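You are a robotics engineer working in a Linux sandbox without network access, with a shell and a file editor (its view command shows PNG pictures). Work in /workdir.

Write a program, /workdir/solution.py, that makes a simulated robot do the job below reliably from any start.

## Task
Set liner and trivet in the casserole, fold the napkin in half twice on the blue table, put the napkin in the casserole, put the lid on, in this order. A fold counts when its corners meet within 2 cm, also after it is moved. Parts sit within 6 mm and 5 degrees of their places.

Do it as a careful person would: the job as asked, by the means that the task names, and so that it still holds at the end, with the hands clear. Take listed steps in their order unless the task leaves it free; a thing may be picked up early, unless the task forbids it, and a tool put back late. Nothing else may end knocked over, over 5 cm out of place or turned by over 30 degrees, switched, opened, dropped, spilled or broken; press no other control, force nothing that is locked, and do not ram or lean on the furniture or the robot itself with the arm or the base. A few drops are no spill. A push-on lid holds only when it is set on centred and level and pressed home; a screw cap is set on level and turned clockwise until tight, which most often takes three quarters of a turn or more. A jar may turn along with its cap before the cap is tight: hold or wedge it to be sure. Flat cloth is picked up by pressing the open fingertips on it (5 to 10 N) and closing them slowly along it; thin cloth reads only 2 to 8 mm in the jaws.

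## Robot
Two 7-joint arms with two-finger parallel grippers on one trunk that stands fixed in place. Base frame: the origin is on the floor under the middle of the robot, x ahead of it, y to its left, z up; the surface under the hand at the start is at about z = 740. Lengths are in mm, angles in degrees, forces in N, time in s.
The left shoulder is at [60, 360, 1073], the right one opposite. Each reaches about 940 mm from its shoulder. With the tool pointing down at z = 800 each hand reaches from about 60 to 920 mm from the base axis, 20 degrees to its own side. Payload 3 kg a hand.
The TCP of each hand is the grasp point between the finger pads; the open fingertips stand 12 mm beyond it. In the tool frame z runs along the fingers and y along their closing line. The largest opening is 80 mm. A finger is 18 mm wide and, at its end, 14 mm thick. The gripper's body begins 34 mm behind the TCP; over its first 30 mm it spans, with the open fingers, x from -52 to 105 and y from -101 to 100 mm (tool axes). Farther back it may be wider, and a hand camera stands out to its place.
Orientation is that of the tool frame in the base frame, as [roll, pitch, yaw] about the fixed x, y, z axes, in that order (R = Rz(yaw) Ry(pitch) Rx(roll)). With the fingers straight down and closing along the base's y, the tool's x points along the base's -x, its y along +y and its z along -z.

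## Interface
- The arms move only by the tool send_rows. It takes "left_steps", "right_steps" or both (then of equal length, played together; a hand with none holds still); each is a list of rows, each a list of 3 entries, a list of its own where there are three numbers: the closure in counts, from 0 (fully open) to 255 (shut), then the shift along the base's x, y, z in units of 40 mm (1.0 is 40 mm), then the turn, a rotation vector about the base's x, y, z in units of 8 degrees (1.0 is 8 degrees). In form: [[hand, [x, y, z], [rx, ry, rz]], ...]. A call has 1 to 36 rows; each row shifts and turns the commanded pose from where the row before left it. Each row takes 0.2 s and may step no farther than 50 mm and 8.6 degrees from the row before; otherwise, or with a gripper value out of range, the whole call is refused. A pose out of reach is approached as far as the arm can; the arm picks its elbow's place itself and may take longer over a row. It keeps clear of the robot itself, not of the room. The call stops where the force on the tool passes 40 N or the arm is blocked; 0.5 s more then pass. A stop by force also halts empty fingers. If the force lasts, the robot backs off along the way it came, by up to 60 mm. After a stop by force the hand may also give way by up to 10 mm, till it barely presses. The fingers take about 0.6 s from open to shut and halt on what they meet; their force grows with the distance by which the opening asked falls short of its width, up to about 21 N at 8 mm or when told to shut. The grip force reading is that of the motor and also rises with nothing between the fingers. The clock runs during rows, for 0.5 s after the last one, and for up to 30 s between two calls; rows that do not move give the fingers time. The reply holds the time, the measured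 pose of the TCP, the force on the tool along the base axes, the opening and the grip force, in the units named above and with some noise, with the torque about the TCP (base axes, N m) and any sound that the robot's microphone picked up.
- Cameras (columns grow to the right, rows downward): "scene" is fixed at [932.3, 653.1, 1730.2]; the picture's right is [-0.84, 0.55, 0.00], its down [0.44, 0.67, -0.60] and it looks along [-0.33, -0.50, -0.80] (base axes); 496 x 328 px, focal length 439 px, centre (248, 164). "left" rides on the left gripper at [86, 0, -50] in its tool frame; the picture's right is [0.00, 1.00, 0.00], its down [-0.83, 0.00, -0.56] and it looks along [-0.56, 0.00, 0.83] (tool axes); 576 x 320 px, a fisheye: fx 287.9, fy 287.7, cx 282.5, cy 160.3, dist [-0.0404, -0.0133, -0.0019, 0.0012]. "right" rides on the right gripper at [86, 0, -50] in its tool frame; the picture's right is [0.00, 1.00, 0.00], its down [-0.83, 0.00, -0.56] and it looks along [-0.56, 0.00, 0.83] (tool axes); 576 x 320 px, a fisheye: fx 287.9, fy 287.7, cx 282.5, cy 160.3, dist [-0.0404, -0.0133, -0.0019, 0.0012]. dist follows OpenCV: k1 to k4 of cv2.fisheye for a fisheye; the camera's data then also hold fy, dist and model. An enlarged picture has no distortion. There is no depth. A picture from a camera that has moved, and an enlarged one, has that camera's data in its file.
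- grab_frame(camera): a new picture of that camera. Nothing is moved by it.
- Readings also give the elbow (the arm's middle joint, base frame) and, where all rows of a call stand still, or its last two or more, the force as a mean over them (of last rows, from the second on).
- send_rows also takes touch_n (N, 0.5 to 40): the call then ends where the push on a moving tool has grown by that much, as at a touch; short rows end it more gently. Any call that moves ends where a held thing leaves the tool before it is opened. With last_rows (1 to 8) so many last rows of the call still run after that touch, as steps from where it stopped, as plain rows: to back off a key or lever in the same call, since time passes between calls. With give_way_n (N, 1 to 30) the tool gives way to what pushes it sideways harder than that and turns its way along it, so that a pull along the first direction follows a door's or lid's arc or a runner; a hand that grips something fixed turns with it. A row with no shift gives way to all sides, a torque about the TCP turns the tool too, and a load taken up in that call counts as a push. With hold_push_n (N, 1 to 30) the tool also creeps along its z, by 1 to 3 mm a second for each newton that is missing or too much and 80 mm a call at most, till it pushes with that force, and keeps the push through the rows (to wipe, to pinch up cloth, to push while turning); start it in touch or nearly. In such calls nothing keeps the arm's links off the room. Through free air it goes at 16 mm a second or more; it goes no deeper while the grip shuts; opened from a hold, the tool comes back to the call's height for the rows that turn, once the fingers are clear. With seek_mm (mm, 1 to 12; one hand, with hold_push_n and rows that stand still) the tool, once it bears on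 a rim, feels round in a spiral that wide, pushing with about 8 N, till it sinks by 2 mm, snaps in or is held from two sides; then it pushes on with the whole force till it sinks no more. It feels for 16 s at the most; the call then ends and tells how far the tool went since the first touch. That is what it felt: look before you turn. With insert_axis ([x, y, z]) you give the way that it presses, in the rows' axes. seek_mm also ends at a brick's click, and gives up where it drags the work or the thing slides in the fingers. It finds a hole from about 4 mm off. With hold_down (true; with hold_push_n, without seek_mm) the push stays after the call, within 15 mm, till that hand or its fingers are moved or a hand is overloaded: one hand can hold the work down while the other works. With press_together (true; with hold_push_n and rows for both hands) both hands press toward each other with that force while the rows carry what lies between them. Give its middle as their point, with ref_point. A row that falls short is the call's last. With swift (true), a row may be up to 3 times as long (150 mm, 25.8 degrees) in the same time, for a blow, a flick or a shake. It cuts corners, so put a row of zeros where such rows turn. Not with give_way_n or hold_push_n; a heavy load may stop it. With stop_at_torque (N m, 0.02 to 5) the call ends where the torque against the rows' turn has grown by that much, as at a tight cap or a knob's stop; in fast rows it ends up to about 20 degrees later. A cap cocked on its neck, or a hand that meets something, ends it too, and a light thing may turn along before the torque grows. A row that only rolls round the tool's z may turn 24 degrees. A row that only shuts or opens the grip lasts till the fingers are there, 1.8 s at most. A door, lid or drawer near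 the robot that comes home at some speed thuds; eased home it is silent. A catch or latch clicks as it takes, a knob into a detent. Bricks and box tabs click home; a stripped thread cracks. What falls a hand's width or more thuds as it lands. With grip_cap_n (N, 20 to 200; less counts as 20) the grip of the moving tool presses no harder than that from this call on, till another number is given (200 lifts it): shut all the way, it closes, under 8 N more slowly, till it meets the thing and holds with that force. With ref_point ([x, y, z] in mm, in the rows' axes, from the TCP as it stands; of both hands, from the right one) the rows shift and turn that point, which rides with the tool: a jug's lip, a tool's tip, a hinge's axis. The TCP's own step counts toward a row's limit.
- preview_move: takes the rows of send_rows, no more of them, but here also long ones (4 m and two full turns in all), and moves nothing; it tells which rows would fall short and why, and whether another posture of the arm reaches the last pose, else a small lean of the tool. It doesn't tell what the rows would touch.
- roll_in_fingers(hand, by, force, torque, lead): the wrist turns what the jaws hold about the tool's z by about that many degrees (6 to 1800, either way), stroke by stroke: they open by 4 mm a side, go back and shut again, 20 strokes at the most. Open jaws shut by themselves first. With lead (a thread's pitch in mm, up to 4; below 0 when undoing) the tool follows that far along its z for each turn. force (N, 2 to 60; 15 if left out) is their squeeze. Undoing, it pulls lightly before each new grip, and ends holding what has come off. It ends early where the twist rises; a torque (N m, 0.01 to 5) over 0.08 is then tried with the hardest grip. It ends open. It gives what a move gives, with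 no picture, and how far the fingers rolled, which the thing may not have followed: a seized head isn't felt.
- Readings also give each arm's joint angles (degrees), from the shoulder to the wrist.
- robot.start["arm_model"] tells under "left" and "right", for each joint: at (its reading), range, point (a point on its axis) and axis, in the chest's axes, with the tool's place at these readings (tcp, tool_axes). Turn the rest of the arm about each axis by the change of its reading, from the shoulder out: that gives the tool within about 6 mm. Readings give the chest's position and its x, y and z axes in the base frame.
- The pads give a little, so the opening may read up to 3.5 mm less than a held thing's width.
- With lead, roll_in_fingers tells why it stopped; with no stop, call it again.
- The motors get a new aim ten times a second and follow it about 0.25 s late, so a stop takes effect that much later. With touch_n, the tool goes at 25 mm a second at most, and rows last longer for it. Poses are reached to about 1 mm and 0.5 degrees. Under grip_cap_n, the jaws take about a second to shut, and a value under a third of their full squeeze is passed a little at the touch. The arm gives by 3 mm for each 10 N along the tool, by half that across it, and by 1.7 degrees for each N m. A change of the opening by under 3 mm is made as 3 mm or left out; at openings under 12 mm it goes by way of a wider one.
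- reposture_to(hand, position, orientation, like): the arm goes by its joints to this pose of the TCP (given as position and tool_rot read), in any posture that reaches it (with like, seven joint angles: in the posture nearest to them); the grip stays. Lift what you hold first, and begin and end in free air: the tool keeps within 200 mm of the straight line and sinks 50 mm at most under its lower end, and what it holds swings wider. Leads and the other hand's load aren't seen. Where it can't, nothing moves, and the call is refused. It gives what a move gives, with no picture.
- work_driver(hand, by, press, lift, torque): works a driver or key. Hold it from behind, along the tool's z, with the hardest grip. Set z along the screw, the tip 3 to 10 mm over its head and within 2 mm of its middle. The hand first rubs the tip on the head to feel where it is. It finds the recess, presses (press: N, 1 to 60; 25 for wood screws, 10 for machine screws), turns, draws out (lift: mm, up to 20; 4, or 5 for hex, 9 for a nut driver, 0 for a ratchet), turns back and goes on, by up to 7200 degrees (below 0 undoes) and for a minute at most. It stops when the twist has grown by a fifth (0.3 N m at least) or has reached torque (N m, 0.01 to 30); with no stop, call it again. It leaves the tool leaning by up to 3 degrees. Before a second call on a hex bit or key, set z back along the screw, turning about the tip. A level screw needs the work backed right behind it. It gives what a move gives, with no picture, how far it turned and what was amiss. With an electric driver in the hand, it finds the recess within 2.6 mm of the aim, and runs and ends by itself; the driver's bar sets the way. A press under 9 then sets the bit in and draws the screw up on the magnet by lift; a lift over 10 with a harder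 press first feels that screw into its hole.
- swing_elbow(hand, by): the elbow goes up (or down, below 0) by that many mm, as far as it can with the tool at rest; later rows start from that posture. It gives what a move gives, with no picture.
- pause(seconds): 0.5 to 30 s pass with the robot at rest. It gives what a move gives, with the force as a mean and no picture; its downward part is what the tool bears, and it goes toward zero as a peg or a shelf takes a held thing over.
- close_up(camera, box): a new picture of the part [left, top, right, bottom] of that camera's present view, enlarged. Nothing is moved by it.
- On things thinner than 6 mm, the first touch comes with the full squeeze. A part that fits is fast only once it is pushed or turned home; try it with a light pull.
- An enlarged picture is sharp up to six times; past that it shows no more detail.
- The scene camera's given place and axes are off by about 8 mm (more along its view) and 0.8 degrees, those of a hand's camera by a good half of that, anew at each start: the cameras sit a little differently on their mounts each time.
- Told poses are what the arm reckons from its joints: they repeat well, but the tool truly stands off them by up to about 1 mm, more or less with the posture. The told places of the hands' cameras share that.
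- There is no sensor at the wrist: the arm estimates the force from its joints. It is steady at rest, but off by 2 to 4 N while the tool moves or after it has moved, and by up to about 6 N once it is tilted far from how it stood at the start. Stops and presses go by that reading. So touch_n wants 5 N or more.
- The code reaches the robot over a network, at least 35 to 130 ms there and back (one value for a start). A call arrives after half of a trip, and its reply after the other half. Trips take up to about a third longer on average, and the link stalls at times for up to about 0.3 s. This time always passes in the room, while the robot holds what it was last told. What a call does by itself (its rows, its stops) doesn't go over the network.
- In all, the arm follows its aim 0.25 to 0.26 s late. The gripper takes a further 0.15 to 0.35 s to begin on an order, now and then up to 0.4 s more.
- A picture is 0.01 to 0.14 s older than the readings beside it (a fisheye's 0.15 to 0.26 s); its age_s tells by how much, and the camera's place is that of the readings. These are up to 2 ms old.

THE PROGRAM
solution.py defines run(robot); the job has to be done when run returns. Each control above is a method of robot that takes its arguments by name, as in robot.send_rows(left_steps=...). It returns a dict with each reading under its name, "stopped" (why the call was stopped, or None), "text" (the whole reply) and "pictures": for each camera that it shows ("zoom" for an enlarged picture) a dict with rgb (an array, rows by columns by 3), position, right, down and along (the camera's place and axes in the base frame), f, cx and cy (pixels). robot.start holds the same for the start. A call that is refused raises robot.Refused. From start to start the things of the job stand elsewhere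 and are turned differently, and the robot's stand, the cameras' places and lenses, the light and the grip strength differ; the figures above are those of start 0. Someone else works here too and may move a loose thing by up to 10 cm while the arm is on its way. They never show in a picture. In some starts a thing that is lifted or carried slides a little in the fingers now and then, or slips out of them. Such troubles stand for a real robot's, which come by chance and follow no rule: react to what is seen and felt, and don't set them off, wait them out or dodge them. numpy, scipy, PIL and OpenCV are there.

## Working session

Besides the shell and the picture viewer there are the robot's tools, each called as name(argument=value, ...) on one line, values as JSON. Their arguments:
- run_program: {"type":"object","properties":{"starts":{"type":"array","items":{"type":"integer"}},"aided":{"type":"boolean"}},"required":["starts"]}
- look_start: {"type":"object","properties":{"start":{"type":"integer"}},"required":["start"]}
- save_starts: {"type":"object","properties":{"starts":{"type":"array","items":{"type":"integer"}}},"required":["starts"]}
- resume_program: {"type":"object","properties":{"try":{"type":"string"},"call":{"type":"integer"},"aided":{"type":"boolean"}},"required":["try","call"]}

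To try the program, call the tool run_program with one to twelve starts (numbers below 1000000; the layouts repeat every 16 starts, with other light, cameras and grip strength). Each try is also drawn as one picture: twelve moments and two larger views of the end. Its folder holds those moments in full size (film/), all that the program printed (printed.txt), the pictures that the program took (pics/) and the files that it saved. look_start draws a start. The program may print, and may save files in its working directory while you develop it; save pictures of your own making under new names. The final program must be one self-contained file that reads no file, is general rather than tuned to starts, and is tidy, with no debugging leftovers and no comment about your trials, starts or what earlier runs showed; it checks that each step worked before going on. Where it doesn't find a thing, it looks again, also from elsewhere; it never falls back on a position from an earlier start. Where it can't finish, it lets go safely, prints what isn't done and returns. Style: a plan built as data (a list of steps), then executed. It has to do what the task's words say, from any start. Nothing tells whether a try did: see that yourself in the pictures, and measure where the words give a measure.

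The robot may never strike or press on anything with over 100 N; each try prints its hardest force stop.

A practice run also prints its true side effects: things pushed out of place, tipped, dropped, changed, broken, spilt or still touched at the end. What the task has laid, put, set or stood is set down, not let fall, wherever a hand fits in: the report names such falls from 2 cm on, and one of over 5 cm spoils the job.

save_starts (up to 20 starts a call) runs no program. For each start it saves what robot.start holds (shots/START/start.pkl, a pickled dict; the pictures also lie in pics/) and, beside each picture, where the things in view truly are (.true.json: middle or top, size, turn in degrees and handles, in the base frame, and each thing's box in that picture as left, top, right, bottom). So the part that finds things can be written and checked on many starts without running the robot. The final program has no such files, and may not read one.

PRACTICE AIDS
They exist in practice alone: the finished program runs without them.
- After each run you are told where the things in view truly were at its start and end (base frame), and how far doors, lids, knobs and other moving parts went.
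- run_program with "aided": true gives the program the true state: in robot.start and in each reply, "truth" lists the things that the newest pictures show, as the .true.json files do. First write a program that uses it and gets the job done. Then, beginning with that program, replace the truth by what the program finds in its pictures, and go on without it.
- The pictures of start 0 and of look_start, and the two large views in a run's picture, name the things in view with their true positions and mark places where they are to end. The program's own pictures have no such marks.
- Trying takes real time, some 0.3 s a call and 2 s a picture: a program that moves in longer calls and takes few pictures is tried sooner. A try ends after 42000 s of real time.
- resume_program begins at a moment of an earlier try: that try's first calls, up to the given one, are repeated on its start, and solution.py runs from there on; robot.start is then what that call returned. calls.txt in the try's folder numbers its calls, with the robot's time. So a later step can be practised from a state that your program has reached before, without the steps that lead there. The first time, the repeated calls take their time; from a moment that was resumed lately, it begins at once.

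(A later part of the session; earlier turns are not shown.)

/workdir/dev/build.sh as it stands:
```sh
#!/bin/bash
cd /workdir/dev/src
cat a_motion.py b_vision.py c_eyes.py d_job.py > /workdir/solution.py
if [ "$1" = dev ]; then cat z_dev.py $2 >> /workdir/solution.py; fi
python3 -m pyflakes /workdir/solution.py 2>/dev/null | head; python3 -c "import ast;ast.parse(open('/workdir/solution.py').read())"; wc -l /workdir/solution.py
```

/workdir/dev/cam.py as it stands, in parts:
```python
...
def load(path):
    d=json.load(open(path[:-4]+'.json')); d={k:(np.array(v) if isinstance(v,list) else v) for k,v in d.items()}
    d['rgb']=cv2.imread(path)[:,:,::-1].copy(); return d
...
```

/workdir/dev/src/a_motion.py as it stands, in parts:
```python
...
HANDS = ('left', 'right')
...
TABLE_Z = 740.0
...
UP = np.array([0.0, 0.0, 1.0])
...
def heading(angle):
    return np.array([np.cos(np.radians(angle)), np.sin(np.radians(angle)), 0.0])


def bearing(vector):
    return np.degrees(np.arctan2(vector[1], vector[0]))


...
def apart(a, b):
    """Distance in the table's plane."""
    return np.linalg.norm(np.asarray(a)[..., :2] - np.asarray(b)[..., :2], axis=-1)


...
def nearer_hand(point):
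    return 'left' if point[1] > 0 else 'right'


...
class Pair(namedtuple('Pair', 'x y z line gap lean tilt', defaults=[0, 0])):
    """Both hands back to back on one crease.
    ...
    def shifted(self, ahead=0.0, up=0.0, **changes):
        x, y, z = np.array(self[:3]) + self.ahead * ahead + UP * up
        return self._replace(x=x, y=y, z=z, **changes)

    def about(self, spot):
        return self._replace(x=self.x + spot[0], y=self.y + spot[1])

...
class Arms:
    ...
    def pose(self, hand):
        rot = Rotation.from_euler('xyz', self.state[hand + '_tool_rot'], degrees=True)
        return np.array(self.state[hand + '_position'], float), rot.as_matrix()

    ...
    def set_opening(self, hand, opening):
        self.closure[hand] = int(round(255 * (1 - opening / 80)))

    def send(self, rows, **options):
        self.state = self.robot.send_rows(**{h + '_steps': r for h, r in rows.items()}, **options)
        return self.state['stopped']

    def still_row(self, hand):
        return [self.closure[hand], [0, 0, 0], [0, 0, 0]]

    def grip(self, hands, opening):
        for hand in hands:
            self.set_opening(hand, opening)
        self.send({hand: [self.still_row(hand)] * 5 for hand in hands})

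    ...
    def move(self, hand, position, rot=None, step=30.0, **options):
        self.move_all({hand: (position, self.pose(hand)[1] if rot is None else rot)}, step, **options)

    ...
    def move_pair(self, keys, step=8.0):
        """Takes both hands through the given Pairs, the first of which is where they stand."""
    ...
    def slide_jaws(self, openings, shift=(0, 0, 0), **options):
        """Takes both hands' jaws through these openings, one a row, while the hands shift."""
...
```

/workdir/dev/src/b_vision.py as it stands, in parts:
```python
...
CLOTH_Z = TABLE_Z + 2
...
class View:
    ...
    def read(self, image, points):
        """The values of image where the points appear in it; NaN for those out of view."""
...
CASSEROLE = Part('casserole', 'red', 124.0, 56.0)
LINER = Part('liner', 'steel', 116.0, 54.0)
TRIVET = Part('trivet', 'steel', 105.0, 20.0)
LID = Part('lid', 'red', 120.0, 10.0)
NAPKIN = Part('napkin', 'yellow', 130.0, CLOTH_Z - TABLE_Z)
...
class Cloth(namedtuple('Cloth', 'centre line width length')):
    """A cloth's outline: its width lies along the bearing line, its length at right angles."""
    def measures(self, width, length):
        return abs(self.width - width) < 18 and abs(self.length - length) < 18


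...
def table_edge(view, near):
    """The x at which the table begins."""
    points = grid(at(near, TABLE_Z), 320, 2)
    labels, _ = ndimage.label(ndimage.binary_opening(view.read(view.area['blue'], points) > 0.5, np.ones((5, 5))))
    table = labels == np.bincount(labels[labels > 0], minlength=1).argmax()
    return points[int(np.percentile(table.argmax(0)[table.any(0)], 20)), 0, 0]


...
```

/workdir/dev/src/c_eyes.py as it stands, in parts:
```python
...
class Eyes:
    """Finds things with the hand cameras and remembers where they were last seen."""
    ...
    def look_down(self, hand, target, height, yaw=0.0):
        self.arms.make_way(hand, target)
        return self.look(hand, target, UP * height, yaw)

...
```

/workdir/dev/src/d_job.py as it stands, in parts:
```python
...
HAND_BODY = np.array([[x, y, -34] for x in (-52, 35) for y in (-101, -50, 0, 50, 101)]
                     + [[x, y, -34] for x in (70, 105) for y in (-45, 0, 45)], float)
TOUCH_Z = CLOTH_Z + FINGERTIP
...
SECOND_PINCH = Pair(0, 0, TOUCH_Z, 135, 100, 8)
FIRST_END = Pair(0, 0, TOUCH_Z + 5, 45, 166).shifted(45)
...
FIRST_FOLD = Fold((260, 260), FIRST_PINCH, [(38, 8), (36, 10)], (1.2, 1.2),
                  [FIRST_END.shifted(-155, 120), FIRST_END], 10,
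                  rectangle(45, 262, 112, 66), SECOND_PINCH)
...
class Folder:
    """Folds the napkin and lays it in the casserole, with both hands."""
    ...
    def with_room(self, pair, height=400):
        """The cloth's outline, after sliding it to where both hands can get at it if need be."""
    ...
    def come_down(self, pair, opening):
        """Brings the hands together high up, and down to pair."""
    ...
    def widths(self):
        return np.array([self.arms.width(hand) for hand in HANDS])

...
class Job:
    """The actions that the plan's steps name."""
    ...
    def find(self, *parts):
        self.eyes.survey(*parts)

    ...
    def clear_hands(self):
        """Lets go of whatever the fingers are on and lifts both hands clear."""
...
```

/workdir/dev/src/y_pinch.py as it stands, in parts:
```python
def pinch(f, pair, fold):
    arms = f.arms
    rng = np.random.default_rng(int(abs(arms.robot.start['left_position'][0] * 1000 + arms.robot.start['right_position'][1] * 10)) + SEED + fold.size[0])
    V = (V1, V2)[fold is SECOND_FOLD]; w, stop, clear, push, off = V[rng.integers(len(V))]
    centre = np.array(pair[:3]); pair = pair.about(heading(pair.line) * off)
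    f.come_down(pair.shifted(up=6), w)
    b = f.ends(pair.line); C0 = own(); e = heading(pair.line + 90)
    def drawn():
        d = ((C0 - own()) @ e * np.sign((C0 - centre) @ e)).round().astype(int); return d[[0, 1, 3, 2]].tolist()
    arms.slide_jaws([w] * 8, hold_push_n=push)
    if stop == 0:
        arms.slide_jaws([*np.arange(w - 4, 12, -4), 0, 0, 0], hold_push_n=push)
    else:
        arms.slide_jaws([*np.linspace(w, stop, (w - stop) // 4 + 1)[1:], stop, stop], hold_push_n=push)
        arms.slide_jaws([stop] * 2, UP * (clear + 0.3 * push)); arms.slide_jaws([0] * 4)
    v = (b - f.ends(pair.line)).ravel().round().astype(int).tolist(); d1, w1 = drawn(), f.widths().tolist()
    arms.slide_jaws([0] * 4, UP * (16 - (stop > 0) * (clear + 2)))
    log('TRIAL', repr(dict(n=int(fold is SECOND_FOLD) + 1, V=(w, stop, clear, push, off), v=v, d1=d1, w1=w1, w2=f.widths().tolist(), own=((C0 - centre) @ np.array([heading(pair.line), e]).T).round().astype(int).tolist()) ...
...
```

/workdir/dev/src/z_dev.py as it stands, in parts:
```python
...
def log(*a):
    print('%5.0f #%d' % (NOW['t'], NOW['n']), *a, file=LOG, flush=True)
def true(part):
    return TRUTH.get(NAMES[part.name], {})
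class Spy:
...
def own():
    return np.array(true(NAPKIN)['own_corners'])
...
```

```bash
cd /workdir/dev; python3 - <<'E'
import glob,re
for r in ('028','029'):
    for f in sorted(glob.glob(f'/workdir/runs/{r}_start*/log.txt'),key=lambda f:int(re.findall(r'start(\d+)',f)[0])):
        L=open(f).read().split('\n')
        try: i=[k for k,l in enumerate(L) if 'half again' in l][0]
        except IndexError: continue
        out=[];last=''
        for l in L[i:]:
            if ' cloth' in l: last=l
            if ' pinch' in l and 'gathered' in l:
                out=[re.findall(r'box.*S',last)[0] if 'box' in last else '', l.split('pinch')[1]]; break
        print(r,re.findall(r'start(\d+)',f)[0],re.sub(r'\s+',' ',' '.join(out)).replace('. ',' ').replace('.]',']'))
for r in ('030','031'):
    for f in sorted(glob.glob(f'/workdir/runs/{r}_start*/log.txt'),key=lambda f:int(re.findall(r'start(\d+)',f)[0])):
        for l in open(f):
            if 'TRIAL' in l:
                t=eval(l.split('TRIAL')[1])
                if t['n']==2: print(r,re.findall(r'start(\d+)',f)[0],str(t).replace(' ','').replace("'",'')); break
E
```

```text
029 0 box [ -64 63 -129 130] own [[-61,-130],[-59,129],[-64,130],[-64,-129]] S True w [2.9 7.2] before [149 152 130 129] gathered [18 13 16 16] true [ 13 -20 -20 13]
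029 1 box [ -64 62 -130 130] own [[-59,-129],[-56,131],[-64,130],[-64,-130]] S True w [2.2 2.3] before [161 156 130 133] gathered [12 10 22 20] true [ 16 -20 -20 23]
029 2 box [ -63 63 -130 129] own [[-60,-128],[-53,131],[-63,129],[-63,-130]] S True w [4.1 2 ] before [151 152 130 130] gathered [14 16 18 26] true [ 10 -23 -30 16]
029 3 
029 6 box [ -64 62 -129 130] own [[-60,-129],[-57,130],[-64,130],[-64,-129]] S False w [2.3 2.7] before [155 152 128 132] gathered [21 11 16 18] true [ 15 -20 -21 16]
029 7 box [ -65 61 -129 129] own [[-61,-129],[-58,130],[-65,129],[-65,-129]] S True w [5 2.9] before [152 155 131 132] gathered [18 18 17 17] true [ 16 -19 -18 16]
029 8 box [ -64 62 -129 129] own [[-60,-130],[-56,129],[-64,129],[-64,-129]] S True w [2.6 4.1] before [152 154 132 132] gathered [14 10 20 22] true [ 17 -20 -23 18]
029 11 box [ -65 62 -128 130] own [[-63,-128],[-57,132],[-63,130],[-65,-128]] S True w [2.8 4.4] before [145 156 130 130] gathered [22 14 16 18] true [ 13 -21 -21 13]
029 12 box [ -63 63 -130 129] own [[-60,-130],[-57,130],[-63,129],[-63,-130]] S True w [4.8 5 ] before [148 154 132 132] gathered [17 14 16 20] true [ 15 -20 -20 16]
029 13 box [ -67 62 -128 131] own [[-62,-129],[-57,131],[-64,131],[-67,-128]] S True w [2.6 5.7] before [151 146 132 135] gathered [22 14 16 19] true [ 16 -20 -20 15]
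029 15 box [ -65 61 -129 129] own [[-61,-129],[-57,130],[-64,129],[-65,-129]] S True w [2.5 5.7] before [150 150 131 134] gathered [18 12 16 21] true [ 14 -22 -23 14]
030 3 {n:2,mode:unload,w:48,push:11,g:0,v:[22,15,21,20],d1:[18,17,18,19],w1:[8.9,10.4],v2:[22,24,24,20],d2:[22,16,22,19],w2:[8.9,10.4],own:[[-63,-124],[-58,129],[-64,128],[-62,-126]]}
030 13 {n:2,mode:direct,w:48,push:11,g:1,v:[18,24,18,20],d1:[16,20,16,19],w1:[6.2,10.3],v2:[22,32,16,14],d2:[16,12,21,13],w2:[2.2,10.1],own:[[-60,-130],[-62,126],[-65,129],[-66,-125]]}
031 0 {n:2,V:(54,22,4,8,3),v:[20,24,16,24],d1:[11,25,26,25],w1:[4.3,3.1],w2:[4.3,3.1],own:[[-59,-130],[-58,129],[-63,129],[-63,-129]]}
031 1 {n:2,V:(54,22,4,8,3),v:[32,12,16,28],d1:[14,27,25,27],w1:[3.2,3.1],w2:[3.2,3.1],own:[[-55,-131],[-51,129],[-58,130],[-64,-130]]}
031 2 {n:2,V:(54,22,4,8,3),v:[28,21,18,26],d1:[17,23,24,27],w1:[3.7,3.1],w2:[3.7,3.1],own:[[-59,-135],[-65,124],[-62,131],[-65,-128]]}
031 3 {n:2,V:(52,18,4,8,3),v:[30,22,16,17],d1:[16,15,18,17],w1:[3.3,10.4],w2:[3.3,10.4],own:[[-52,-133],[-61,126],[-59,132],[-59,-127]]}
031 8 {n:2,V:(54,22,4,8,3),v:[37,32,28,14],d1:[26,7,27,23],w1:[3.6,3.1],w2:[3.6,3.1],own:[[-59,-130],[-57,129],[-63,128],[-64,-130]]}
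031 9 {n:2,V:(48,13,2,8,3),v:[21,14,18,14],d1:[17,16,18,15],w1:[3.2,3.5],w2:[3.2,3.5],own:[[-61,-129],[-57,130],[-64,129],[-64,-129]]}
031 10 {n:2,V:(50,18,2,8,3),v:[44,24,22,20],d1:[21,16,21,19],w1:[2.9,9.9],w2:[2.9,9.6],own:[[-59,-128],[-54,131],[-62,129],[-64,-130]]}
031 11 {n:2,V:(48,13,2,8,3),v:[25,22,22,16],d1:[20,18,28,18],w1:[3.6,3.2],w2:[2.4,3.2],own:[[-61,-129],[-57,131],[-64,130],[-65,-129]]}
031 12 {n:2,V:(50,18,2,8,3),v:[26,29,22,22],d1:[21,25,21,20],w1:[2.2,8.7],w2:[2.2,8.4],own:[[-48,-136],[-39,115],[-60,128],[-60,-128]]}
031 13 {n:2,V:(50,18,2,8,3),v:[18,19,21,22],d1:[21,16,34,26],w1:[10.3,3.1],w2:[10.3,3.1],own:[[-63,-129],[-57,130],[-64,129],[-67,-129]]}
031 14 {n:2,V:(50,18,2,8,3),v:[22,21,14,20],d1:[16,21,20,19],w1:[2.0,9.4],w2:[2.0,9.2],own:[[-62,-133],[-65,126],[-49,137],[-70,-119]]}
031 15 {n:2,V:(48,13,2,8,3),v:[9,26,15,19],d1:[8,17,16,19],w1:[2.5,2.0],w2:[2.4,2.0],own:[[-60,-130],[-58,129],[-64,129],[-65,-129]]}
```

```bash
cd /workdir/dev; for d in $(ls -dv ../runs/024_start* ../runs/025_start*); do echo "${d##*/}: $(grep -E -m1 'tilt1' $d/printed.txt | tr -s ' ' | cut -c1-60) $(grep -E -o 'ERR1.*' $d/printed.txt | tr -s ' ' | cut -c1-60) $(grep -m1 -E 'gathered' $d/printed.txt | tr -s ' ' | cut -c1-60)"; done; sed -n 1,45p src/x_run.py | grep -n -A22 'def fold2' | cut -c1-200; python3 -c "import mujoco" 
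```

```text
024_start8: V k=1 off1=0 tilt1=0 w1=40 w=36 push=7 off=0 ERR1 al [-7. -4.] lat [0. 1.] top 13.0  gathered [18. 17. 16. 16.] (2.4, 2.7)
024_start9: V k=3 off1=0 tilt1=0 w1=40 w=42 push=7 off=0 ERR1 al [-6. -4.] lat [ 1. -1.] top 13.0  gathered [21. 19. 15. 15.] (2.4, 4.3)
024_start12: V k=9 off1=0 tilt1=0 w1=40 w=36 push=10 off=0 ERR1 al [-7. -5.] lat [1. 1.] top 13.0  gathered [18. 18. 15. 16.] (2.2, 2.8)
024_start14: V k=10 off1=0 tilt1=0 w1=34 w=42 push=10 off=0 ERR1 al [-9. -5.] lat [2. 1.] top 13.0  gathered [21. 21. 16. 14.] (4.4, 5.1)
024_start24: V k=0 off1=0 tilt1=0 w1=34 w=36 push=7 off=0 ERR1 al [-5. -6.] lat [-8. -6.] top 18.0  gathered [19. 16. 6. 13.] (6.5, 2.0)
024_start25: V k=4 off1=0 tilt1=0 w1=34 w=36 push=7 off=0 ERR1 al [-8. -3.] lat [2. 1.] top 13.0  gathered [17. 18. 14. 15.] (2.5, 5.5)
024_start28: V k=7 off1=0 tilt1=0 w1=40 w=42 push=10 off=0 ERR1 al [-6. -3.] lat [0. 0.] top 12.0  gathered [23. 21. 14. 14.] (2.5, 3.4)
024_start30: V k=8 off1=0 tilt1=0 w1=34 w=36 push=10 off=0 ERR1 al [-8. -5.] lat [2. 1.] top 13.0  gathered [20. 20. 15. 15.] (2.2, 2.8)
024_start40: V k=6 off1=0 tilt1=0 w1=34 w=42 push=10 off=0 ERR1 al [-8. -5.] lat [0. 1.] top 13.0  gathered [22. 20. 15. 15.] (2.7, 3.2)
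024_start41: V k=2 off1=0 tilt1=0 w1=34 w=42 push=7 off=0 ERR1 al [-6. -6.] lat [1. 0.] top 12.0  gathered [21. 19. 16. 16.] (4.6, 3.7)
024_start44: V k=11 off1=0 tilt1=0 w1=40 w=42 push=10 off=0 ERR1 al [-5. -2.] lat [-1. -1.] top 11.0  gathered [20. 19. 16. 16.] (5.3, 3.0)
024_start46: V k=5 off1=0 tilt1=0 w1=40 w=36 push=7 off=0 ERR1 al [-6. -4.] lat [1. 0.] top 13.0  gathered [19. 18. 16. 16.] (5.5, 3.0)
025_start8: V k=11 tilt1=22 st=16 b=14 h=18 ERR1 al [-7. -4.] lat [0. 0.] top 12.0  gathered [18. 18. 15. 16.] (4.8, 2.9)
025_start9: V k=1 tilt1=0 st=16 b=10 h=12 ERR1 al [-7. -4.] lat [1. 0.] top 13.0  gathered [19. 19. 16. 16.] (4.6, 4.3)
025_start12: V k=2 tilt1=0 st=8 b=14 h=18 ERR1 al [-7. -4.] lat [1. 0.] top 13.0  gathered [19. 19. 16. 16.] (2.2, 2.8)
025_start14: V k=8 tilt1=22 st=8 b=14 h=18 ERR1 al [-3. -7.] lat [-3. -3.] top 14.0  gathered [20. 10. 6. 14.] (5.3, 1.9)
025_start24: V k=0 tilt1=0 st=8 b=6 h=6 ERR1 al [-8. -4.] lat [-1. 0.] top 12.0  gathered [20. 9. 5. 16.] (2.2, 2.0)
025_start25: V k=3 tilt1=0 st=16 b=6 h=6 ERR1 al [-6. -4.] lat [1. 1.] top 13.0  gathered [20. 18. 13. 15.] (2.5, 4.7)
025_start28: V k=4 tilt1=0 st=8 b=10 h=12 ERR1 al [-8. -5.] lat [1. 1.] top 13.0  gathered [20. 19. 15. 15.] (4.6, 4.0)
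025_start30: V k=6 tilt1=22 st=8 b=6 h=6 ERR1 al [-4. -7.] lat [-2. -3.] top 14.0  gathered [20. 10. 6. 14.] (2.2, 2.0)
025_start40: V k=9 tilt1=22 st=16 b=6 h=6 ERR1 al [-4. -5.] lat [-2. -1.] top 12.0  gathered [19. 9. 8. 16.] (4.9, 1.9)
025_start41: V k=5 tilt1=0 st=16 b=14 h=18 ERR1 al [-7. -5.] lat [ 0. -1.] top 13.0  gathered [21. 20. 15. 14.] (4.8, 2.7)
025_start44: V k=7 tilt1=22 st=16 b=10 h=12 ERR1 al [-2. -4.] lat [-1. -1.] top 12.0  gathered [18. 10. 8. 16.] (4.6, 2.1)
025_start46: V k=10 tilt1=22 st=8 b=10 h=12 ERR1 al [-1. -6.] lat [-3. -2.] top 14.0  gathered [20. 9. 6. 16.] (4.0, 2.0)
34:    def fold2(s, v):
35-        a = s.a
36-        for k, off in enumerate((0, -3, 3, 0)):
37-            C = s.C(); e = at(C[3] + C[0] - C[2] - C[1], 0); e /= np.linalg.norm(e); line = bearing(e) + 90
38-            c = at(C.mean(0), 0) + heading(line) * 64
39-            pr = Pair(c[0], c[1], 755, line, v['gap'], v['lean'], 0).shifted(-v['off'] - off)
40-            if k == 0: s.over(pr, v['w'])
41-            else:
42-                for h in HANDS: a.set_opening(h, v['w'])
43-                a.move_all(pr._replace(z=785).poses(), 4)
44-            z = s.squeeze(v['w'], v['push'], 4); s.snap('left'); s.snap('right'); ws = a.width('left'), a.width('right')
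45-            print(' gathered', np.abs((s.C() - C) @ e).round()[[2, 1, 0, 3]], ws)
```

```bash
python3 -c "import mujoco; print(mujoco.__version__)" 2>&1 | tail -1; nproc; cd /workdir; python3 - <<'E'
import json
d=json.load(open('start0/pics/000_left.json')); print(str(d)[:300])
E
ls
```

```text
3.10.0
2
{'position': [440.6, 180.6, 1138.6], 'right': [0.0019, 1.0, -0.0003], 'down': [0.8265, -0.0014, 0.5629], 'along': [0.5629, -0.0014, -0.8265], 'f': 287.9, 'cx': 282.5, 'cy': 160.3, 'fy': 287.7, 'dist': [-0.0404, -0.0133, -0.0019, 0.0012], 'model': 'fisheye', 'age_s': 0.198}
__pycache__
dev
pics
runs
shots
solution.py
start0
```

```bash
cd /workdir/dev; cat > src/y_stress.py <<'E'
def t_cloth(line):
    K = np.array(true(NAPKIN)['corners']); K = np.c_[K[:, :2], np.full(4, CLOTH_Z)]
    line += (bearing(K[1] - K[0]) - line + 45) % 90 - 45
    return Cloth(K.mean(0), line, np.ptp(K @ heading(line)), np.ptp(K @ heading(line + 90)))
def t_locate(e, line, height=400):
    near = e.places[NAPKIN]; hand = nearer_hand(near)
    view = e.look_down(hand, near, height, line - 180 * (hand == 'left'))
    if e.table_edge is None: e.table_edge = table_edge(view, near)
    c = t_cloth(line); e.places[NAPKIN] = c.centre; return c
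Eyes.locate_cloth = t_locate
_room = Folder.room
def room(f, spots, footprint, poses):
    m = [_room(f, spots, footprint, poses)]
    for part in (LINER, TRIVET):
        p = f.eyes.places[part]; m.append(apart(spots[:, None] + footprint, p).min(1) - part.radius)
        for hand, (position, rot) in poses:
            body = spots[:, None] + position + HAND_BODY @ rot.T
            m.append(np.where(body[..., 2] < TABLE_Z + part.height + 14, apart(body, p) - part.radius, np.inf).min(1))
    return np.min(m, axis=0)
Folder.room = room
def jaws(arms, hands, ws, **o):
    rows = {h: [] for h in hands}
    for w in ws:
        for h in hands:
            arms.set_opening(h, w); rows[h].append(arms.still_row(h))
    arms.send(rows, **o)
def stress(job):
    f, arms = job.folder, job.arms
    rng = np.random.default_rng(int(abs(arms.robot.start['left_position'][0] * 1000 + arms.robot.start['right_position'][1] * 10)) + SEED)
    fold = FIRST_FOLD
    tilted = rng.random() < TILTED
    if tilted:
        end = FIRST_END.shifted(up=7, tilt=22); fold = fold._replace(way=[end.shifted(-155, 120), end])
    f.fold(fold)
    c = f.with_room(SECOND_PINCH); last = None
    for k, name in enumerate(rng.permutation(list(VARS))[:NTRIALS]):
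        v = dict(dict(w=40, push=10, off=3, lean=8, gap=100, seq=0, step=4, pre=0), **VARS[name]); w, push = v['w'], v['push']
        c = t_cloth(c.line); C0 = own(); e = heading(c.line + 90)
        if not c.measures(130, 260) or np.abs((C0[[0, 1]] - C0[[3, 2]])[:, :2]).max() > 16: break
        pair = Pair(*c.centre[:2], TOUCH_Z + 6, c.line, v['gap'], v['lean']).about(heading(c.line) * v['off'])
        if last is None: f.come_down(pair, w)
        else:
            arms.grip(HANDS, w); arms.move_pair([last, pair.shifted(up=14), pair], 6)
        def drawn():
            arms.robot.grab_frame(camera='right')
            return ((C0 - own()) @ e * np.sign((C0 - c.centre) @ e)).round().astype(int)[[0, 1, 3, 2]].tolist()
        shut = [*np.arange(w - v['step'], 12, -v['step']), 0, 0, 0]
        arms.slide_jaws([w] * 8, hold_push_n=push)
        if v['seq']:
            a, b = HANDS if v['seq'] > 0 else HANDS[::-1]
            jaws(arms, [a], shut, hold_push_n=push)
            arms.move(a, arms.pose(a)[0] + UP * (0.3 * push + abs(v['seq'])), step=3)
            jaws(arms, [b], [w] * 2 + shut, hold_push_n=push)
            d1, w1 = drawn(), f.widths().tolist()
            arms.move_pair([pair, pair.shifted(up=8)], 4)
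        else:
            arms.slide_jaws(shut, hold_push_n=push)
            d1, w1 = drawn(), f.widths().tolist()
            arms.slide_jaws([0] * 4, UP * 16)
        arms.move_pair([pair.shifted(up=8), pair.shifted(up=24)], 4)
        d2, w2 = drawn(), f.widths().tolist()
        O = ((C0 - c.centre) @ np.array([heading(c.line), e]).T).round().astype(int)
        log('TRIAL', repr(dict(k=k, T=int(tilted), V=str(name), d1=d1, w1=w1, d2=d2, w2=w2, edge=O[:, 0].tolist(), lat=(O[[3, 2], 1] - O[[0, 1], 1]).tolist())))
        arms.move_pair([pair.shifted(up=24), pair.shifted(up=-2)], 4)
        arms.slide_jaws([0] * 6, hold_push_n=10)
        arms.slide_jaws(np.arange(14, 56, 4), hold_push_n=10)
        last = pair.shifted(up=14); arms.move_pair([pair.shifted(up=-6), last], 5)
        arms.robot.pause(seconds=0.5); arms.robot.grab_frame(camera='right')
def run(robot):
    job = Job(Spy(robot))
    try:
        job.find(CASSEROLE, LINER, TRIVET, LID, NAPKIN); stress(job)
    except Trouble as e: log('TROUBLE', e)
    job.clear_hands()
SEED, NTRIALS, TILTED = 0, 6, 0.6
VARS = dict(base={}, p14=dict(push=14), p18=dict(push=18), off6=dict(off=6), lean14=dict(lean=14, gap=90), seq=dict(seq=6))
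E
cat > st.py <<'E'
import glob,sys,re,collections
T=collections.defaultdict(list)
for r in sys.argv[1:]:
    for f in sorted(glob.glob(f'/workdir/runs/{r}_start*/log.txt'),key=lambda f:int(re.findall(r'start(\d+)',f)[0])):
        for l in open(f):
            if 'TRIAL' in l:
                t=eval(l.split('TRIAL')[1]); t['s']=re.findall(r'start(\d+)',f)[0]; T[t['V']].append(t)
            if 'TROUBLE' in l: print(f.split('/')[-2],l.strip()[:100])
j=lambda x:','.join(map(str,x))
for v,L in T.items():
    print(v)
    for t in sorted(L,key=lambda t:t['k']): print('  %s/%d%s d %s w %s > %s w %s e %s l %s'%(t['s'],t['k'],'T'*t['T'],j(t['d1']),j(t['w1']),j(t['d2']),j(t['w2']),j(t['edge'][:2]),j(t['lat'])))
E
./build.sh dev y_stress.py
```

```text
1261 /workdir/solution.py
```

run_program(starts=[8,9,12,14,24,25,28,30,40,41,44,46], aided=true)

```text
start 8: the program ran to its end; ended at 311 s after 173 calls; force stops 0; side effects: none; picture: runs/032_start8/film.png
truly, at the start (base frame, mm): casserole middle [494.0, -245.0, 768.0], turned -91.0 degrees; steel liner middle [493.0, -565.0, 767.0], turned -121.0 degrees; steel trivet middle [643.0, 386.0, 750.0], turned 94.0 degrees; napkin middle [482.0, 34.0, 741.0], its own corners [[349.0, 157.0, 741.0], [363.0, -101.0, 742.0], [615.0, -90.0, 743.0], [607.0, 168.0, 742.0]], 100% lying open; blue table top [700.0, -100.0, 740.0], turned -90.0 degrees; casserole top [494.0, -245.0, 756.0], turned -91.0 degrees; casserole lid middle [822.0, 41.0, 763.0], turned 1.0 degrees
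truly, at the end (base frame, mm): casserole middle [494.0, -245.0, 768.0], turned -91.0 degrees; steel liner middle [493.0, -565.0, 767.0], turned -121.0 degrees; steel trivet middle [643.0, 386.0, 750.0], turned 94.0 degrees; napkin middle [480.0, 43.0, 742.0], its own corners [[615.0, 80.0, 741.0], [419.0, -84.0, 741.0], [437.0, -88.0, 742.0], [615.0, 78.0, 743.0]], 51% lying open; blue table top [700.0, -100.0, 740.0], turned -90.0 degrees; casserole lid middle [822.0, 41.0, 763.0], turned 1.0 degrees

start 9: the program ran to its end; ended at 176 s after 100 calls; force stops 0; side effects: none; picture: runs/032_start9/film.png
truly, at the start (base frame, mm): casserole middle [550.0, -176.0, 768.0], turned 177.0 degrees; steel liner middle [523.0, -487.0, 767.0], turned -179.0 degrees; steel trivet middle [671.0, 473.0, 750.0], turned 165.0 degrees; napkin middle [570.0, 138.0, 741.0], its own corners [[434.0, 258.0, 741.0], [455.0, 0.0, 743.0], [706.0, 17.0, 743.0], [692.0, 275.0, 742.0]], 100% lying open; blue table top [750.0, 0.0, 740.0], turned -90.0 degrees; casserole top [550.0, -176.0, 756.0], turned 177.0 degrees; casserole lid middle [912.0, -101.0, 763.0], turned 67.0 degrees
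truly, at the end (base frame, mm): casserole middle [550.0, -176.0, 768.0], turned 177.0 degrees; steel liner middle [523.0, -487.0, 767.0], turned -179.0 degrees; steel trivet middle [671.0, 473.0, 750.0], turned 165.0 degrees; napkin middle [565.0, 133.0, 742.0], its own corners [[699.0, 174.0, 742.0], [503.0, 5.0, 741.0], [521.0, 2.0, 743.0], [698.0, 173.0, 743.0]], 51% lying open; blue table top [750.0, 0.0, 740.0], turned -90.0 degrees; casserole lid middle [912.0, -101.0, 763.0], turned 67.0 degrees

start 12: the program ran to its end; ended at 47 s after 30 calls; force stops 0; side effects: none; picture: runs/032_start12/film.png
truly, at the start (base frame, mm): casserole middle [582.0, -53.0, 768.0], turned -93.0 degrees; steel liner middle [595.0, -346.0, 767.0], turned -103.0 degrees; steel trivet middle [665.0, 528.0, 750.0], turned 135.0 degrees; napkin middle [494.0, 243.0, 741.0], its own corners [[365.0, 370.0, 741.0], [371.0, 112.0, 742.0], [623.0, 115.0, 743.0], [623.0, 373.0, 742.0]], 100% lying open; blue table top [700.0, 100.0, 740.0], turned -90.0 degrees; casserole top [582.0, -53.0, 756.0], turned -93.0 degrees; casserole lid middle [894.0, 166.0, 763.0], turned 124.0 degrees
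truly, at the end (base frame, mm): casserole middle [582.0, -53.0, 768.0], turned -93.0 degrees; steel liner middle [595.0, -346.0, 767.0], turned -103.0 degrees; steel trivet middle [665.0, 528.0, 750.0], turned 135.0 degrees; napkin middle [495.0, 266.0, 741.0], its own corners [[365.0, 394.0, 741.0], [371.0, 135.0, 743.0], [623.0, 138.0, 743.0], [624.0, 397.0, 742.0]], 100% lying open; blue table top [700.0, 100.0, 740.0], turned -90.0 degrees; casserole top [582.0, -53.0, 756.0], turned -93.0 degrees; casserole lid middle [894.0, 166.0, 763.0], turned 124.0 degrees

start 14: the program ran to its end; ended at 269 s after 157 calls; force stops 0; side effects: none; picture: runs/032_start14/film.png
truly, at the start (base frame, mm): casserole middle [563.0, -42.0, 768.0], turned -86.0 degrees; steel liner middle [593.0, -367.0, 767.0], turned 60.0 degrees; steel trivet middle [511.0, 587.0, 750.0], turned 79.0 degrees; napkin middle [545.0, 233.0, 741.0], its own corners [[408.0, 352.0, 741.0], [431.0, 94.0, 742.0], [682.0, 113.0, 743.0], [666.0, 371.0, 742.0]], 100% lying open; blue table top [750.0, 100.0, 740.0], turned -90.0 degrees; casserole top [563.0, -42.0, 756.0], turned -86.0 degrees; casserole lid middle [882.0, 107.0, 763.0], turned -92.0 degrees
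truly, at the end (base frame, mm): casserole middle [563.0, -42.0, 768.0], turned -86.0 degrees; steel liner middle [593.0, -367.0, 767.0], turned 60.0 degrees; steel trivet middle [511.0, 587.0, 750.0], turned 79.0 degrees; napkin middle [507.0, 221.0, 742.0], its own corners [[635.0, 277.0, 741.0], [464.0, 87.0, 741.0], [486.0, 88.0, 743.0], [635.0, 279.0, 743.0]], 52% lying open; blue table top [750.0, 100.0, 740.0], turned -90.0 degrees; casserole top [563.0, -42.0, 756.0], turned -86.0 degrees; casserole lid middle [882.0, 107.0, 763.0], turned -92.0 degrees

start 24: the program ran to its end; ended at 260 s after 137 calls; force stops 0; side effects: none; picture: runs/032_start24/film.png
truly, at the start (base frame, mm): casserole middle [494.0, -245.0, 768.0], turned -91.0 degrees; steel liner middle [493.0, -565.0, 767.0], turned -121.0 degrees; steel trivet middle [643.0, 386.0, 750.0], turned 94.0 degrees; napkin middle [482.0, 34.0, 741.0], its own corners [[349.0, 157.0, 741.0], [363.0, -101.0, 742.0], [615.0, -90.0, 743.0], [607.0, 168.0, 742.0]], 100% lying open; blue table top [700.0, -100.0, 740.0], turned -90.0 degrees; casserole top [494.0, -245.0, 756.0], turned -91.0 degrees; casserole lid middle [822.0, 41.0, 763.0], turned 1.0 degrees
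truly, at the end (base frame, mm): casserole middle [494.0, -245.0, 768.0], turned -91.0 degrees; steel liner middle [493.0, -565.0, 767.0], turned -121.0 degrees; steel trivet middle [643.0, 386.0, 750.0], turned 94.0 degrees; napkin middle [487.0, 51.0, 742.0], its own corners [[623.0, 85.0, 741.0], [420.0, -73.0, 741.0], [437.0, -79.0, 742.0], [622.0, 84.0, 743.0]], 50% lying open; blue table top [700.0, -100.0, 740.0], turned -90.0 degrees; casserole top [494.0, -245.0, 756.0], turned -91.0 degrees; casserole lid middle [822.0, 41.0, 763.0], turned 1.0 degrees

start 25: the program ran to its end; ended at 318 s after 172 calls; force stops 0; side effects: none; picture: runs/032_start25/film.png
truly, at the start (base frame, mm): casserole middle [550.0, -176.0, 768.0], turned 177.0 degrees; steel liner middle [523.0, -487.0, 767.0], turned -179.0 degrees; steel trivet middle [671.0, 474.0, 750.0], turned 165.0 degrees; napkin middle [570.0, 138.0, 741.0], its own corners [[434.0, 258.0, 741.0], [455.0, 0.0, 743.0], [706.0, 17.0, 743.0], [692.0, 275.0, 742.0]], 100% lying open; blue table top [750.0, 0.0, 740.0], turned -90.0 degrees; casserole top [550.0, -176.0, 756.0], turned 177.0 degrees; casserole lid middle [912.0, -101.0, 763.0], turned 67.0 degrees
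truly, at the end (base frame, mm): casserole middle [550.0, -176.0, 768.0], turned 177.0 degrees; steel liner middle [523.0, -487.0, 767.0], turned -179.0 degrees; steel trivet middle [671.0, 474.0, 750.0], turned 165.0 degrees; napkin middle [541.0, 117.0, 741.0], its own corners [[680.0, 145.0, 741.0], [475.0, -8.0, 741.0], [476.0, -10.0, 743.0], [679.0, 145.0, 743.0]], 52% lying open; blue table top [750.0, 0.0, 740.0], turned -90.0 degrees; casserole top [550.0, -176.0, 756.0], turned 177.0 degrees; casserole lid middle [912.0, -101.0, 763.0], turned 67.0 degrees

start 28: the program ran to its end; ended at 278 s after 148 calls; force stops 0; side effects: none; picture: runs/032_start28/film.png
truly, at the start (base frame, mm): casserole middle [582.0, -53.0, 768.0], turned -93.0 degrees; steel liner middle [595.0, -346.0, 767.0], turned -103.0 degrees; steel trivet middle [665.0, 528.0, 750.0], turned 135.0 degrees; napkin middle [494.0, 243.0, 741.0], its own corners [[365.0, 370.0, 741.0], [371.0, 111.0, 742.0], [623.0, 115.0, 743.0], [623.0, 373.0, 742.0]], 100% lying open; blue table top [700.0, 100.0, 740.0], turned -90.0 degrees; casserole top [582.0, -53.0, 756.0], turned -93.0 degrees; casserole lid middle [894.0, 166.0, 763.0], turned 124.0 degrees
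truly, at the end (base frame, mm): casserole middle [582.0, -53.0, 768.0], turned -93.0 degrees; steel liner middle [595.0, -346.0, 767.0], turned -103.0 degrees; steel trivet middle [665.0, 528.0, 750.0], turned 135.0 degrees; napkin middle [471.0, 221.0, 741.0], its own corners [[608.0, 259.0, 741.0], [411.0, 93.0, 741.0], [414.0, 90.0, 743.0], [607.0, 258.0, 743.0]], 52% lying open; blue table top [700.0, 100.0, 740.0], turned -90.0 degrees; casserole top [582.0, -53.0, 756.0], turned -93.0 degrees; casserole lid middle [894.0, 166.0, 763.0], turned 124.0 degrees

start 30: the program ran to its end; ended at 304 s after 153 calls; force stops 0; side effects: none; picture: runs/032_start30/film.png
truly, at the start (base frame, mm): casserole middle [563.0, -42.0, 768.0], turned -86.0 degrees; steel liner middle [593.0, -367.0, 767.0], turned 60.0 degrees; steel trivet middle [511.0, 587.0, 750.0], turned 79.0 degrees; napkin middle [545.0, 233.0, 741.0], its own corners [[408.0, 352.0, 741.0], [431.0, 94.0, 742.0], [682.0, 113.0, 743.0], [666.0, 371.0, 742.0]], 100% lying open; blue table top [750.0, 100.0, 740.0], turned -90.0 degrees; casserole top [563.0, -42.0, 756.0], turned -86.0 degrees; casserole lid middle [882.0, 107.0, 763.0], turned -92.0 degrees
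truly, at the end (base frame, mm): casserole middle [563.0, -42.0, 768.0], turned -86.0 degrees; steel liner middle [593.0, -367.0, 767.0], turned 60.0 degrees; steel trivet middle [511.0, 587.0, 750.0], turned 79.0 degrees; napkin middle [512.0, 215.0, 742.0], its own corners [[643.0, 254.0, 741.0], [456.0, 83.0, 741.0], [473.0, 83.0, 743.0], [644.0, 262.0, 743.0]], 51% lying open; blue table top [750.0, 100.0, 740.0], turned -90.0 degrees; casserole top [563.0, -42.0, 756.0], turned -86.0 degrees; casserole lid middle [882.0, 107.0, 763.0], turned -92.0 degrees

start 40: the program ran to its end; ended at 273 s after 149 calls; force stops 0; side effects: none; picture: runs/032_start40/film.png
truly, at the start (base frame, mm): casserole middle [494.0, -245.0, 768.0], turned -91.0 degrees; steel liner middle [493.0, -565.0, 767.0], turned -121.0 degrees; steel trivet middle [643.0, 386.0, 750.0], turned 94.0 degrees; napkin middle [482.0, 34.0, 741.0], its own corners [[349.0, 157.0, 741.0], [363.0, -101.0, 742.0], [615.0, -90.0, 743.0], [607.0, 168.0, 742.0]], 100% lying open; blue table top [700.0, -100.0, 740.0], turned -90.0 degrees; casserole top [494.0, -245.0, 756.0], turned -91.0 degrees; casserole lid middle [822.0, 41.0, 763.0], turned 1.0 degrees
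truly, at the end (base frame, mm): casserole middle [494.0, -245.0, 768.0], turned -91.0 degrees; steel liner middle [493.0, -565.0, 767.0], turned -121.0 degrees; steel trivet middle [643.0, 386.0, 750.0], turned 94.0 degrees; napkin middle [485.0, 45.0, 741.0], its own corners [[619.0, 91.0, 741.0], [435.0, -86.0, 741.0], [437.0, -89.0, 743.0], [619.0, 91.0, 743.0]], 51% lying open; blue table top [700.0, -100.0, 740.0], turned -90.0 degrees; casserole top [494.0, -245.0, 756.0], turned -91.0 degrees; casserole lid middle [822.0, 41.0, 763.0], turned 1.0 degrees

start 41: the program ran to its end; ended at 203 s after 112 calls; force stops 0; side effects: none; picture: runs/032_start41/film.png
truly, at the start (base frame, mm): casserole middle [550.0, -176.0, 768.0], turned 177.0 degrees; steel liner middle [523.0, -487.0, 767.0], turned -179.0 degrees; steel trivet middle [671.0, 473.0, 750.0], turned 165.0 degrees; napkin middle [570.0, 138.0, 741.0], its own corners [[434.0, 258.0, 741.0], [455.0, 0.0, 743.0], [706.0, 17.0, 743.0], [692.0, 275.0, 742.0]], 100% lying open; blue table top [750.0, 0.0, 740.0], turned -90.0 degrees; casserole top [550.0, -176.0, 756.0], turned 177.0 degrees; casserole lid middle [912.0, -101.0, 763.0], turned 67.0 degrees
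truly, at the end (base frame, mm): casserole middle [550.0, -176.0, 768.0], turned 177.0 degrees; steel liner middle [523.0, -487.0, 767.0], turned -179.0 degrees; steel trivet middle [671.0, 473.0, 750.0], turned 165.0 degrees; napkin middle [564.0, 120.0, 742.0], its own corners [[688.0, 129.0, 741.0], [503.0, -4.0, 741.0], [516.0, -6.0, 742.0], [700.0, 161.0, 741.0]], 50% lying open; blue table top [750.0, 0.0, 740.0], turned -90.0 degrees; casserole top [550.0, -176.0, 756.0], turned 177.0 degrees; casserole lid middle [912.0, -101.0, 763.0], turned 67.0 degrees

start 44: the program ran to its end; ended at 177 s after 99 calls; force stops 0; side effects: none; picture: runs/032_start44/film.png
truly, at the start (base frame, mm): casserole middle [582.0, -53.0, 768.0], turned -93.0 degrees; steel liner middle [595.0, -346.0, 767.0], turned -103.0 degrees; steel trivet middle [665.0, 528.0, 750.0], turned 135.0 degrees; napkin middle [494.0, 243.0, 741.0], its own corners [[365.0, 370.0, 741.0], [371.0, 111.0, 742.0], [623.0, 115.0, 743.0], [623.0, 373.0, 742.0]], 100% lying open; blue table top [700.0, 100.0, 740.0], turned -90.0 degrees; casserole top [582.0, -53.0, 756.0], turned -93.0 degrees; casserole lid middle [894.0, 166.0, 763.0], turned 124.0 degrees
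truly, at the end (base frame, mm): casserole middle [582.0, -53.0, 768.0], turned -93.0 degrees; steel liner middle [595.0, -346.0, 767.0], turned -103.0 degrees; steel trivet middle [665.0, 528.0, 750.0], turned 135.0 degrees; napkin middle [494.0, 232.0, 742.0], its own corners [[619.0, 240.0, 741.0], [432.0, 110.0, 741.0], [442.0, 108.0, 742.0], [628.0, 270.0, 741.0]], 49% lying open; blue table top [700.0, 100.0, 740.0], turned -90.0 degrees; casserole lid middle [894.0, 166.0, 763.0], turned 124.0 degrees

start 46: the program ran to its end; ended at 138 s after 72 calls; force stops 0; side effects: none; picture: runs/032_start46/film.png
truly, at the start (base frame, mm): casserole middle [563.0, -42.0, 768.0], turned -86.0 degrees; steel liner middle [593.0, -367.0, 767.0], turned 60.0 degrees; steel trivet middle [511.0, 587.0, 750.0], turned 79.0 degrees; napkin middle [545.0, 233.0, 741.0], its own corners [[408.0, 352.0, 741.0], [431.0, 94.0, 742.0], [682.0, 113.0, 743.0], [666.0, 371.0, 742.0]], 100% lying open; blue table top [750.0, 100.0, 740.0], turned -90.0 degrees; casserole top [563.0, -42.0, 756.0], turned -86.0 degrees; casserole lid middle [882.0, 107.0, 763.0], turned -92.0 degrees
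truly, at the end (base frame, mm): casserole middle [563.0, -42.0, 768.0], turned -86.0 degrees; steel liner middle [593.0, -367.0, 767.0], turned 60.0 degrees; steel trivet middle [511.0, 587.0, 750.0], turned 79.0 degrees; napkin middle [533.0, 254.0, 742.0], its own corners [[664.0, 305.0, 741.0], [484.0, 122.0, 741.0], [503.0, 119.0, 742.0], [665.0, 304.0, 743.0]], 52% lying open; blue table top [750.0, 100.0, 740.0], turned -90.0 degrees; casserole top [563.0, -42.0, 756.0], turned -86.0 degrees; casserole lid middle [882.0, 107.0, 763.0], turned -92.0 degrees
```

```bash
cd /workdir/dev; python3 st.py 032
```

```text
032_start12 44 #29 TROUBLE the napkin has been moved
base
  8/0 d 13,20,12,20 w 2.4,5.3 > 21,24,21,25 w 2.4,3.2 e -60,-55 l 0,0
  9/1 d 13,20,13,21 w 2.4,3.0 > 20,24,20,25 w 2.4,3.0 e -63,-58 l 0,-1
  14/2 d 13,20,13,20 w 2.4,3.1 > 20,23,20,23 w 2.4,2.9 e -64,-57 l 0,-2
  28/2 d 14,18,14,19 w 2.5,7.8 > 18,23,20,23 w 2.5,2.7 e -65,-58 l -1,0
  30/2T d 12,20,12,19 w 2.8,3.4 > 20,23,20,23 w 2.8,3.4 e -63,-59 l -1,-2
  24/3T d 14,19,14,20 w 2.5,3.5 > 22,23,22,24 w 2.2,3.2 e -65,-60 l 0,2
  25/5T d 12,17,11,17 w 5.5,6.5 > 20,24,20,24 w 2.3,3.6 e -65,-61 l 0,0
  40/5T d 12,17,12,17 w 2.4,6.5 > 21,21,20,21 w 2.4,6.5 e -65,-59 l 0,0
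p14
  24/0T d 14,20,13,21 w 2.5,6.2 > 23,26,21,27 w 2.5,3.0 e -62,-53 l 0,1
  8/1 d 11,19,12,20 w 2.4,5.8 > 20,23,21,23 w 2.2,5.3 e -64,-56 l -1,1
  25/1T d 11,19,9,19 w 1.7,6.2 > 19,24,17,25 w 1.7,3.1 e -69,-55 l 3,1
  28/1 d 13,20,13,20 w 2.5,7.5 > 22,25,21,25 w 2.5,3.1 e -63,-58 l 0,-1
  30/1T d 13,20,13,20 w 2.2,5.6 > 22,22,21,22 w 2.2,2.8 e -63,-59 l -1,-1
  40/1T d 14,19,14,20 w 5.7,5.7 > 21,23,22,23 w 2.7,3.2 e -66,-57 l -1,-1
  41/1T d 12,21,14,22 w 2.0,1.9 > 18,20,25,24 w 2.0,1.9 e -64,-53 l -3,-5
  44/2T d 11,18,12,17 w 2.5,8.0 > 18,17,29,20 w 2.5,2.1 e -65,-56 l -2,-4
  14/4 d 13,19,13,22 w 5.3,6.1 > 20,25,21,50 w 2.4,2.6 e -66,-57 l -1,-2
p18
  14/1 d 11,20,12,21 w 2.4,3.1 > 20,23,20,24 w 2.4,2.7 e -65,-55 l -1,-1
  44/1T d 6,23,12,23 w 2.7,2.1 > 13,24,20,23 w 2.7,2.1 e -66,-54 l -4,-7
  8/2 d 13,18,12,18 w 2.2,6.8 > 20,22,19,23 w 2.2,3.2 e -64,-58 l 1,1
  9/2 d 11,21,11,21 w 5.7,7.3 > 21,24,21,42 w 2.4,3.0 e -62,-59 l 0,-1
  25/2T d 11,18,11,18 w 5.7,6.8 > 21,24,21,24 w 1.8,3.4 e -65,-61 l 1,2
  28/3 d 12,19,13,19 w 2.4,7.5 > 18,26,19,26 w 2.4,2.9 e -65,-59 l 0,-1
  40/3T d 13,20,13,19 w 2.7,7.3 > 21,21,21,21 w 2.7,3.0 e -65,-59 l -1,-2
  24/4T d 12,19,12,20 w 7.0,8.8 > 21,28,21,40 w 2.2,3.5 e -64,-61 l 0,1
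  30/5T d 10,23,11,21 w 2.5,6.2 > 11,23,16,33 w 2.5,2.0 e -60,-56 l 0,-7
lean14
  25/0T d 14,21,16,21 w 5.3,2.3 > 25,25,28,25 w 2.0,2.3 e -60,-56 l 1,0
  24/2T d 13,19,12,18 w 2.5,6.2 > 21,22,22,23 w 2.5,3.0 e -66,-59 l -1,1
  8/3 d 14,16,14,16 w 7.5,5.8 > 20,22,20,23 w 2.4,2.9 e -63,-61 l 0,0
  30/3T d 13,19,12,19 w 2.5,2.8 > 22,23,23,23 w 2.5,2.8 e -64,-60 l 0,-1
  28/4 d 11,19,12,19 w 2.9,5.8 > 20,24,21,23 w 2.9,2.9 e -65,-60 l 0,-2
  40/4T d 14,17,14,18 w 3.0,6.2 > 23,20,23,20 w 3.0,3.0 e -67,-57 l -1,0
seq
  41/0T d 3,12,13,23 w 2.2,1.9 > 13,14,24,26 w 2.2,1.9 e -61,-56 l 2,2
  46/0 d 15,20,16,21 w 2.8,6.5 > 24,29,25,40 w 2.8,3.2 e -61,-54 l 0,-1
  40/2T d 13,19,14,20 w 2.4,3.2 > 20,21,20,21 w 2.7,3.2 e -65,-57 l -1,-1
  14/3 d 13,21,13,21 w 2.4,3.1 > 21,23,21,23 w 2.4,2.9 e -65,-58 l -1,-1
  25/3T d 13,18,14,18 w 2.5,6.5 > 19,23,20,23 w 2.5,3.6 e -65,-61 l 1,1
  8/4 d 13,17,13,18 w 2.2,5.8 > 20,24,20,24 w 2.2,3.2 e -63,-59 l 1,1
  30/4T d 13,19,12,21 w 2.2,6.7 > 21,29,21,38 w 2.2,3.1 e -65,-61 l 1,0
  28/5 d 12,22,11,22 w 2.5,3.4 > 19,26,19,25 w 2.5,3.4 e -66,-57 l 0,-2
off6
  9/0 d 14,22,13,21 w 2.4,3.0 > 20,26,20,25 w 2.4,3.0 e -60,-54 l 0,-2
  14/0 d 14,21,14,22 w 6.0,3.1 > 22,25,23,25 w 2.4,2.9 e -60,-53 l 1,-1
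  28/0 d 15,20,14,20 w 2.5,5.5 > 21,25,20,26 w 2.5,3.1 e -61,-54 l 0,1
  30/0T d 14,20,13,20 w 2.2,3.1 > 21,24,22,23 w 2.2,2.8 e -60,-55 l 1,-2
  40/0T d 15,19,15,20 w 6.2,3.5 > 21,23,22,24 w 2.4,3.2 e -63,-54 l 0,1
  44/0T d 7,9,15,21 w 2.7,2.1 > 14,14,22,25 w 2.7,1.9 e -62,-58 l 2,0
  24/1T d 20,18,21,17 w 2.2,8.8 > 30,23,32,23 w 2.2,8.0 e -63,-58 l 0,0
  25/4T d 14,19,12,20 w 2.5,5.7 > 22,24,20,25 w 2.5,3.4 e -65,-61 l 1,1
  8/5 d 13,19,12,22 w 2.4,6.0 > 21,24,21,41 w 2.4,5.4 e -64,-59 l 1,0
```

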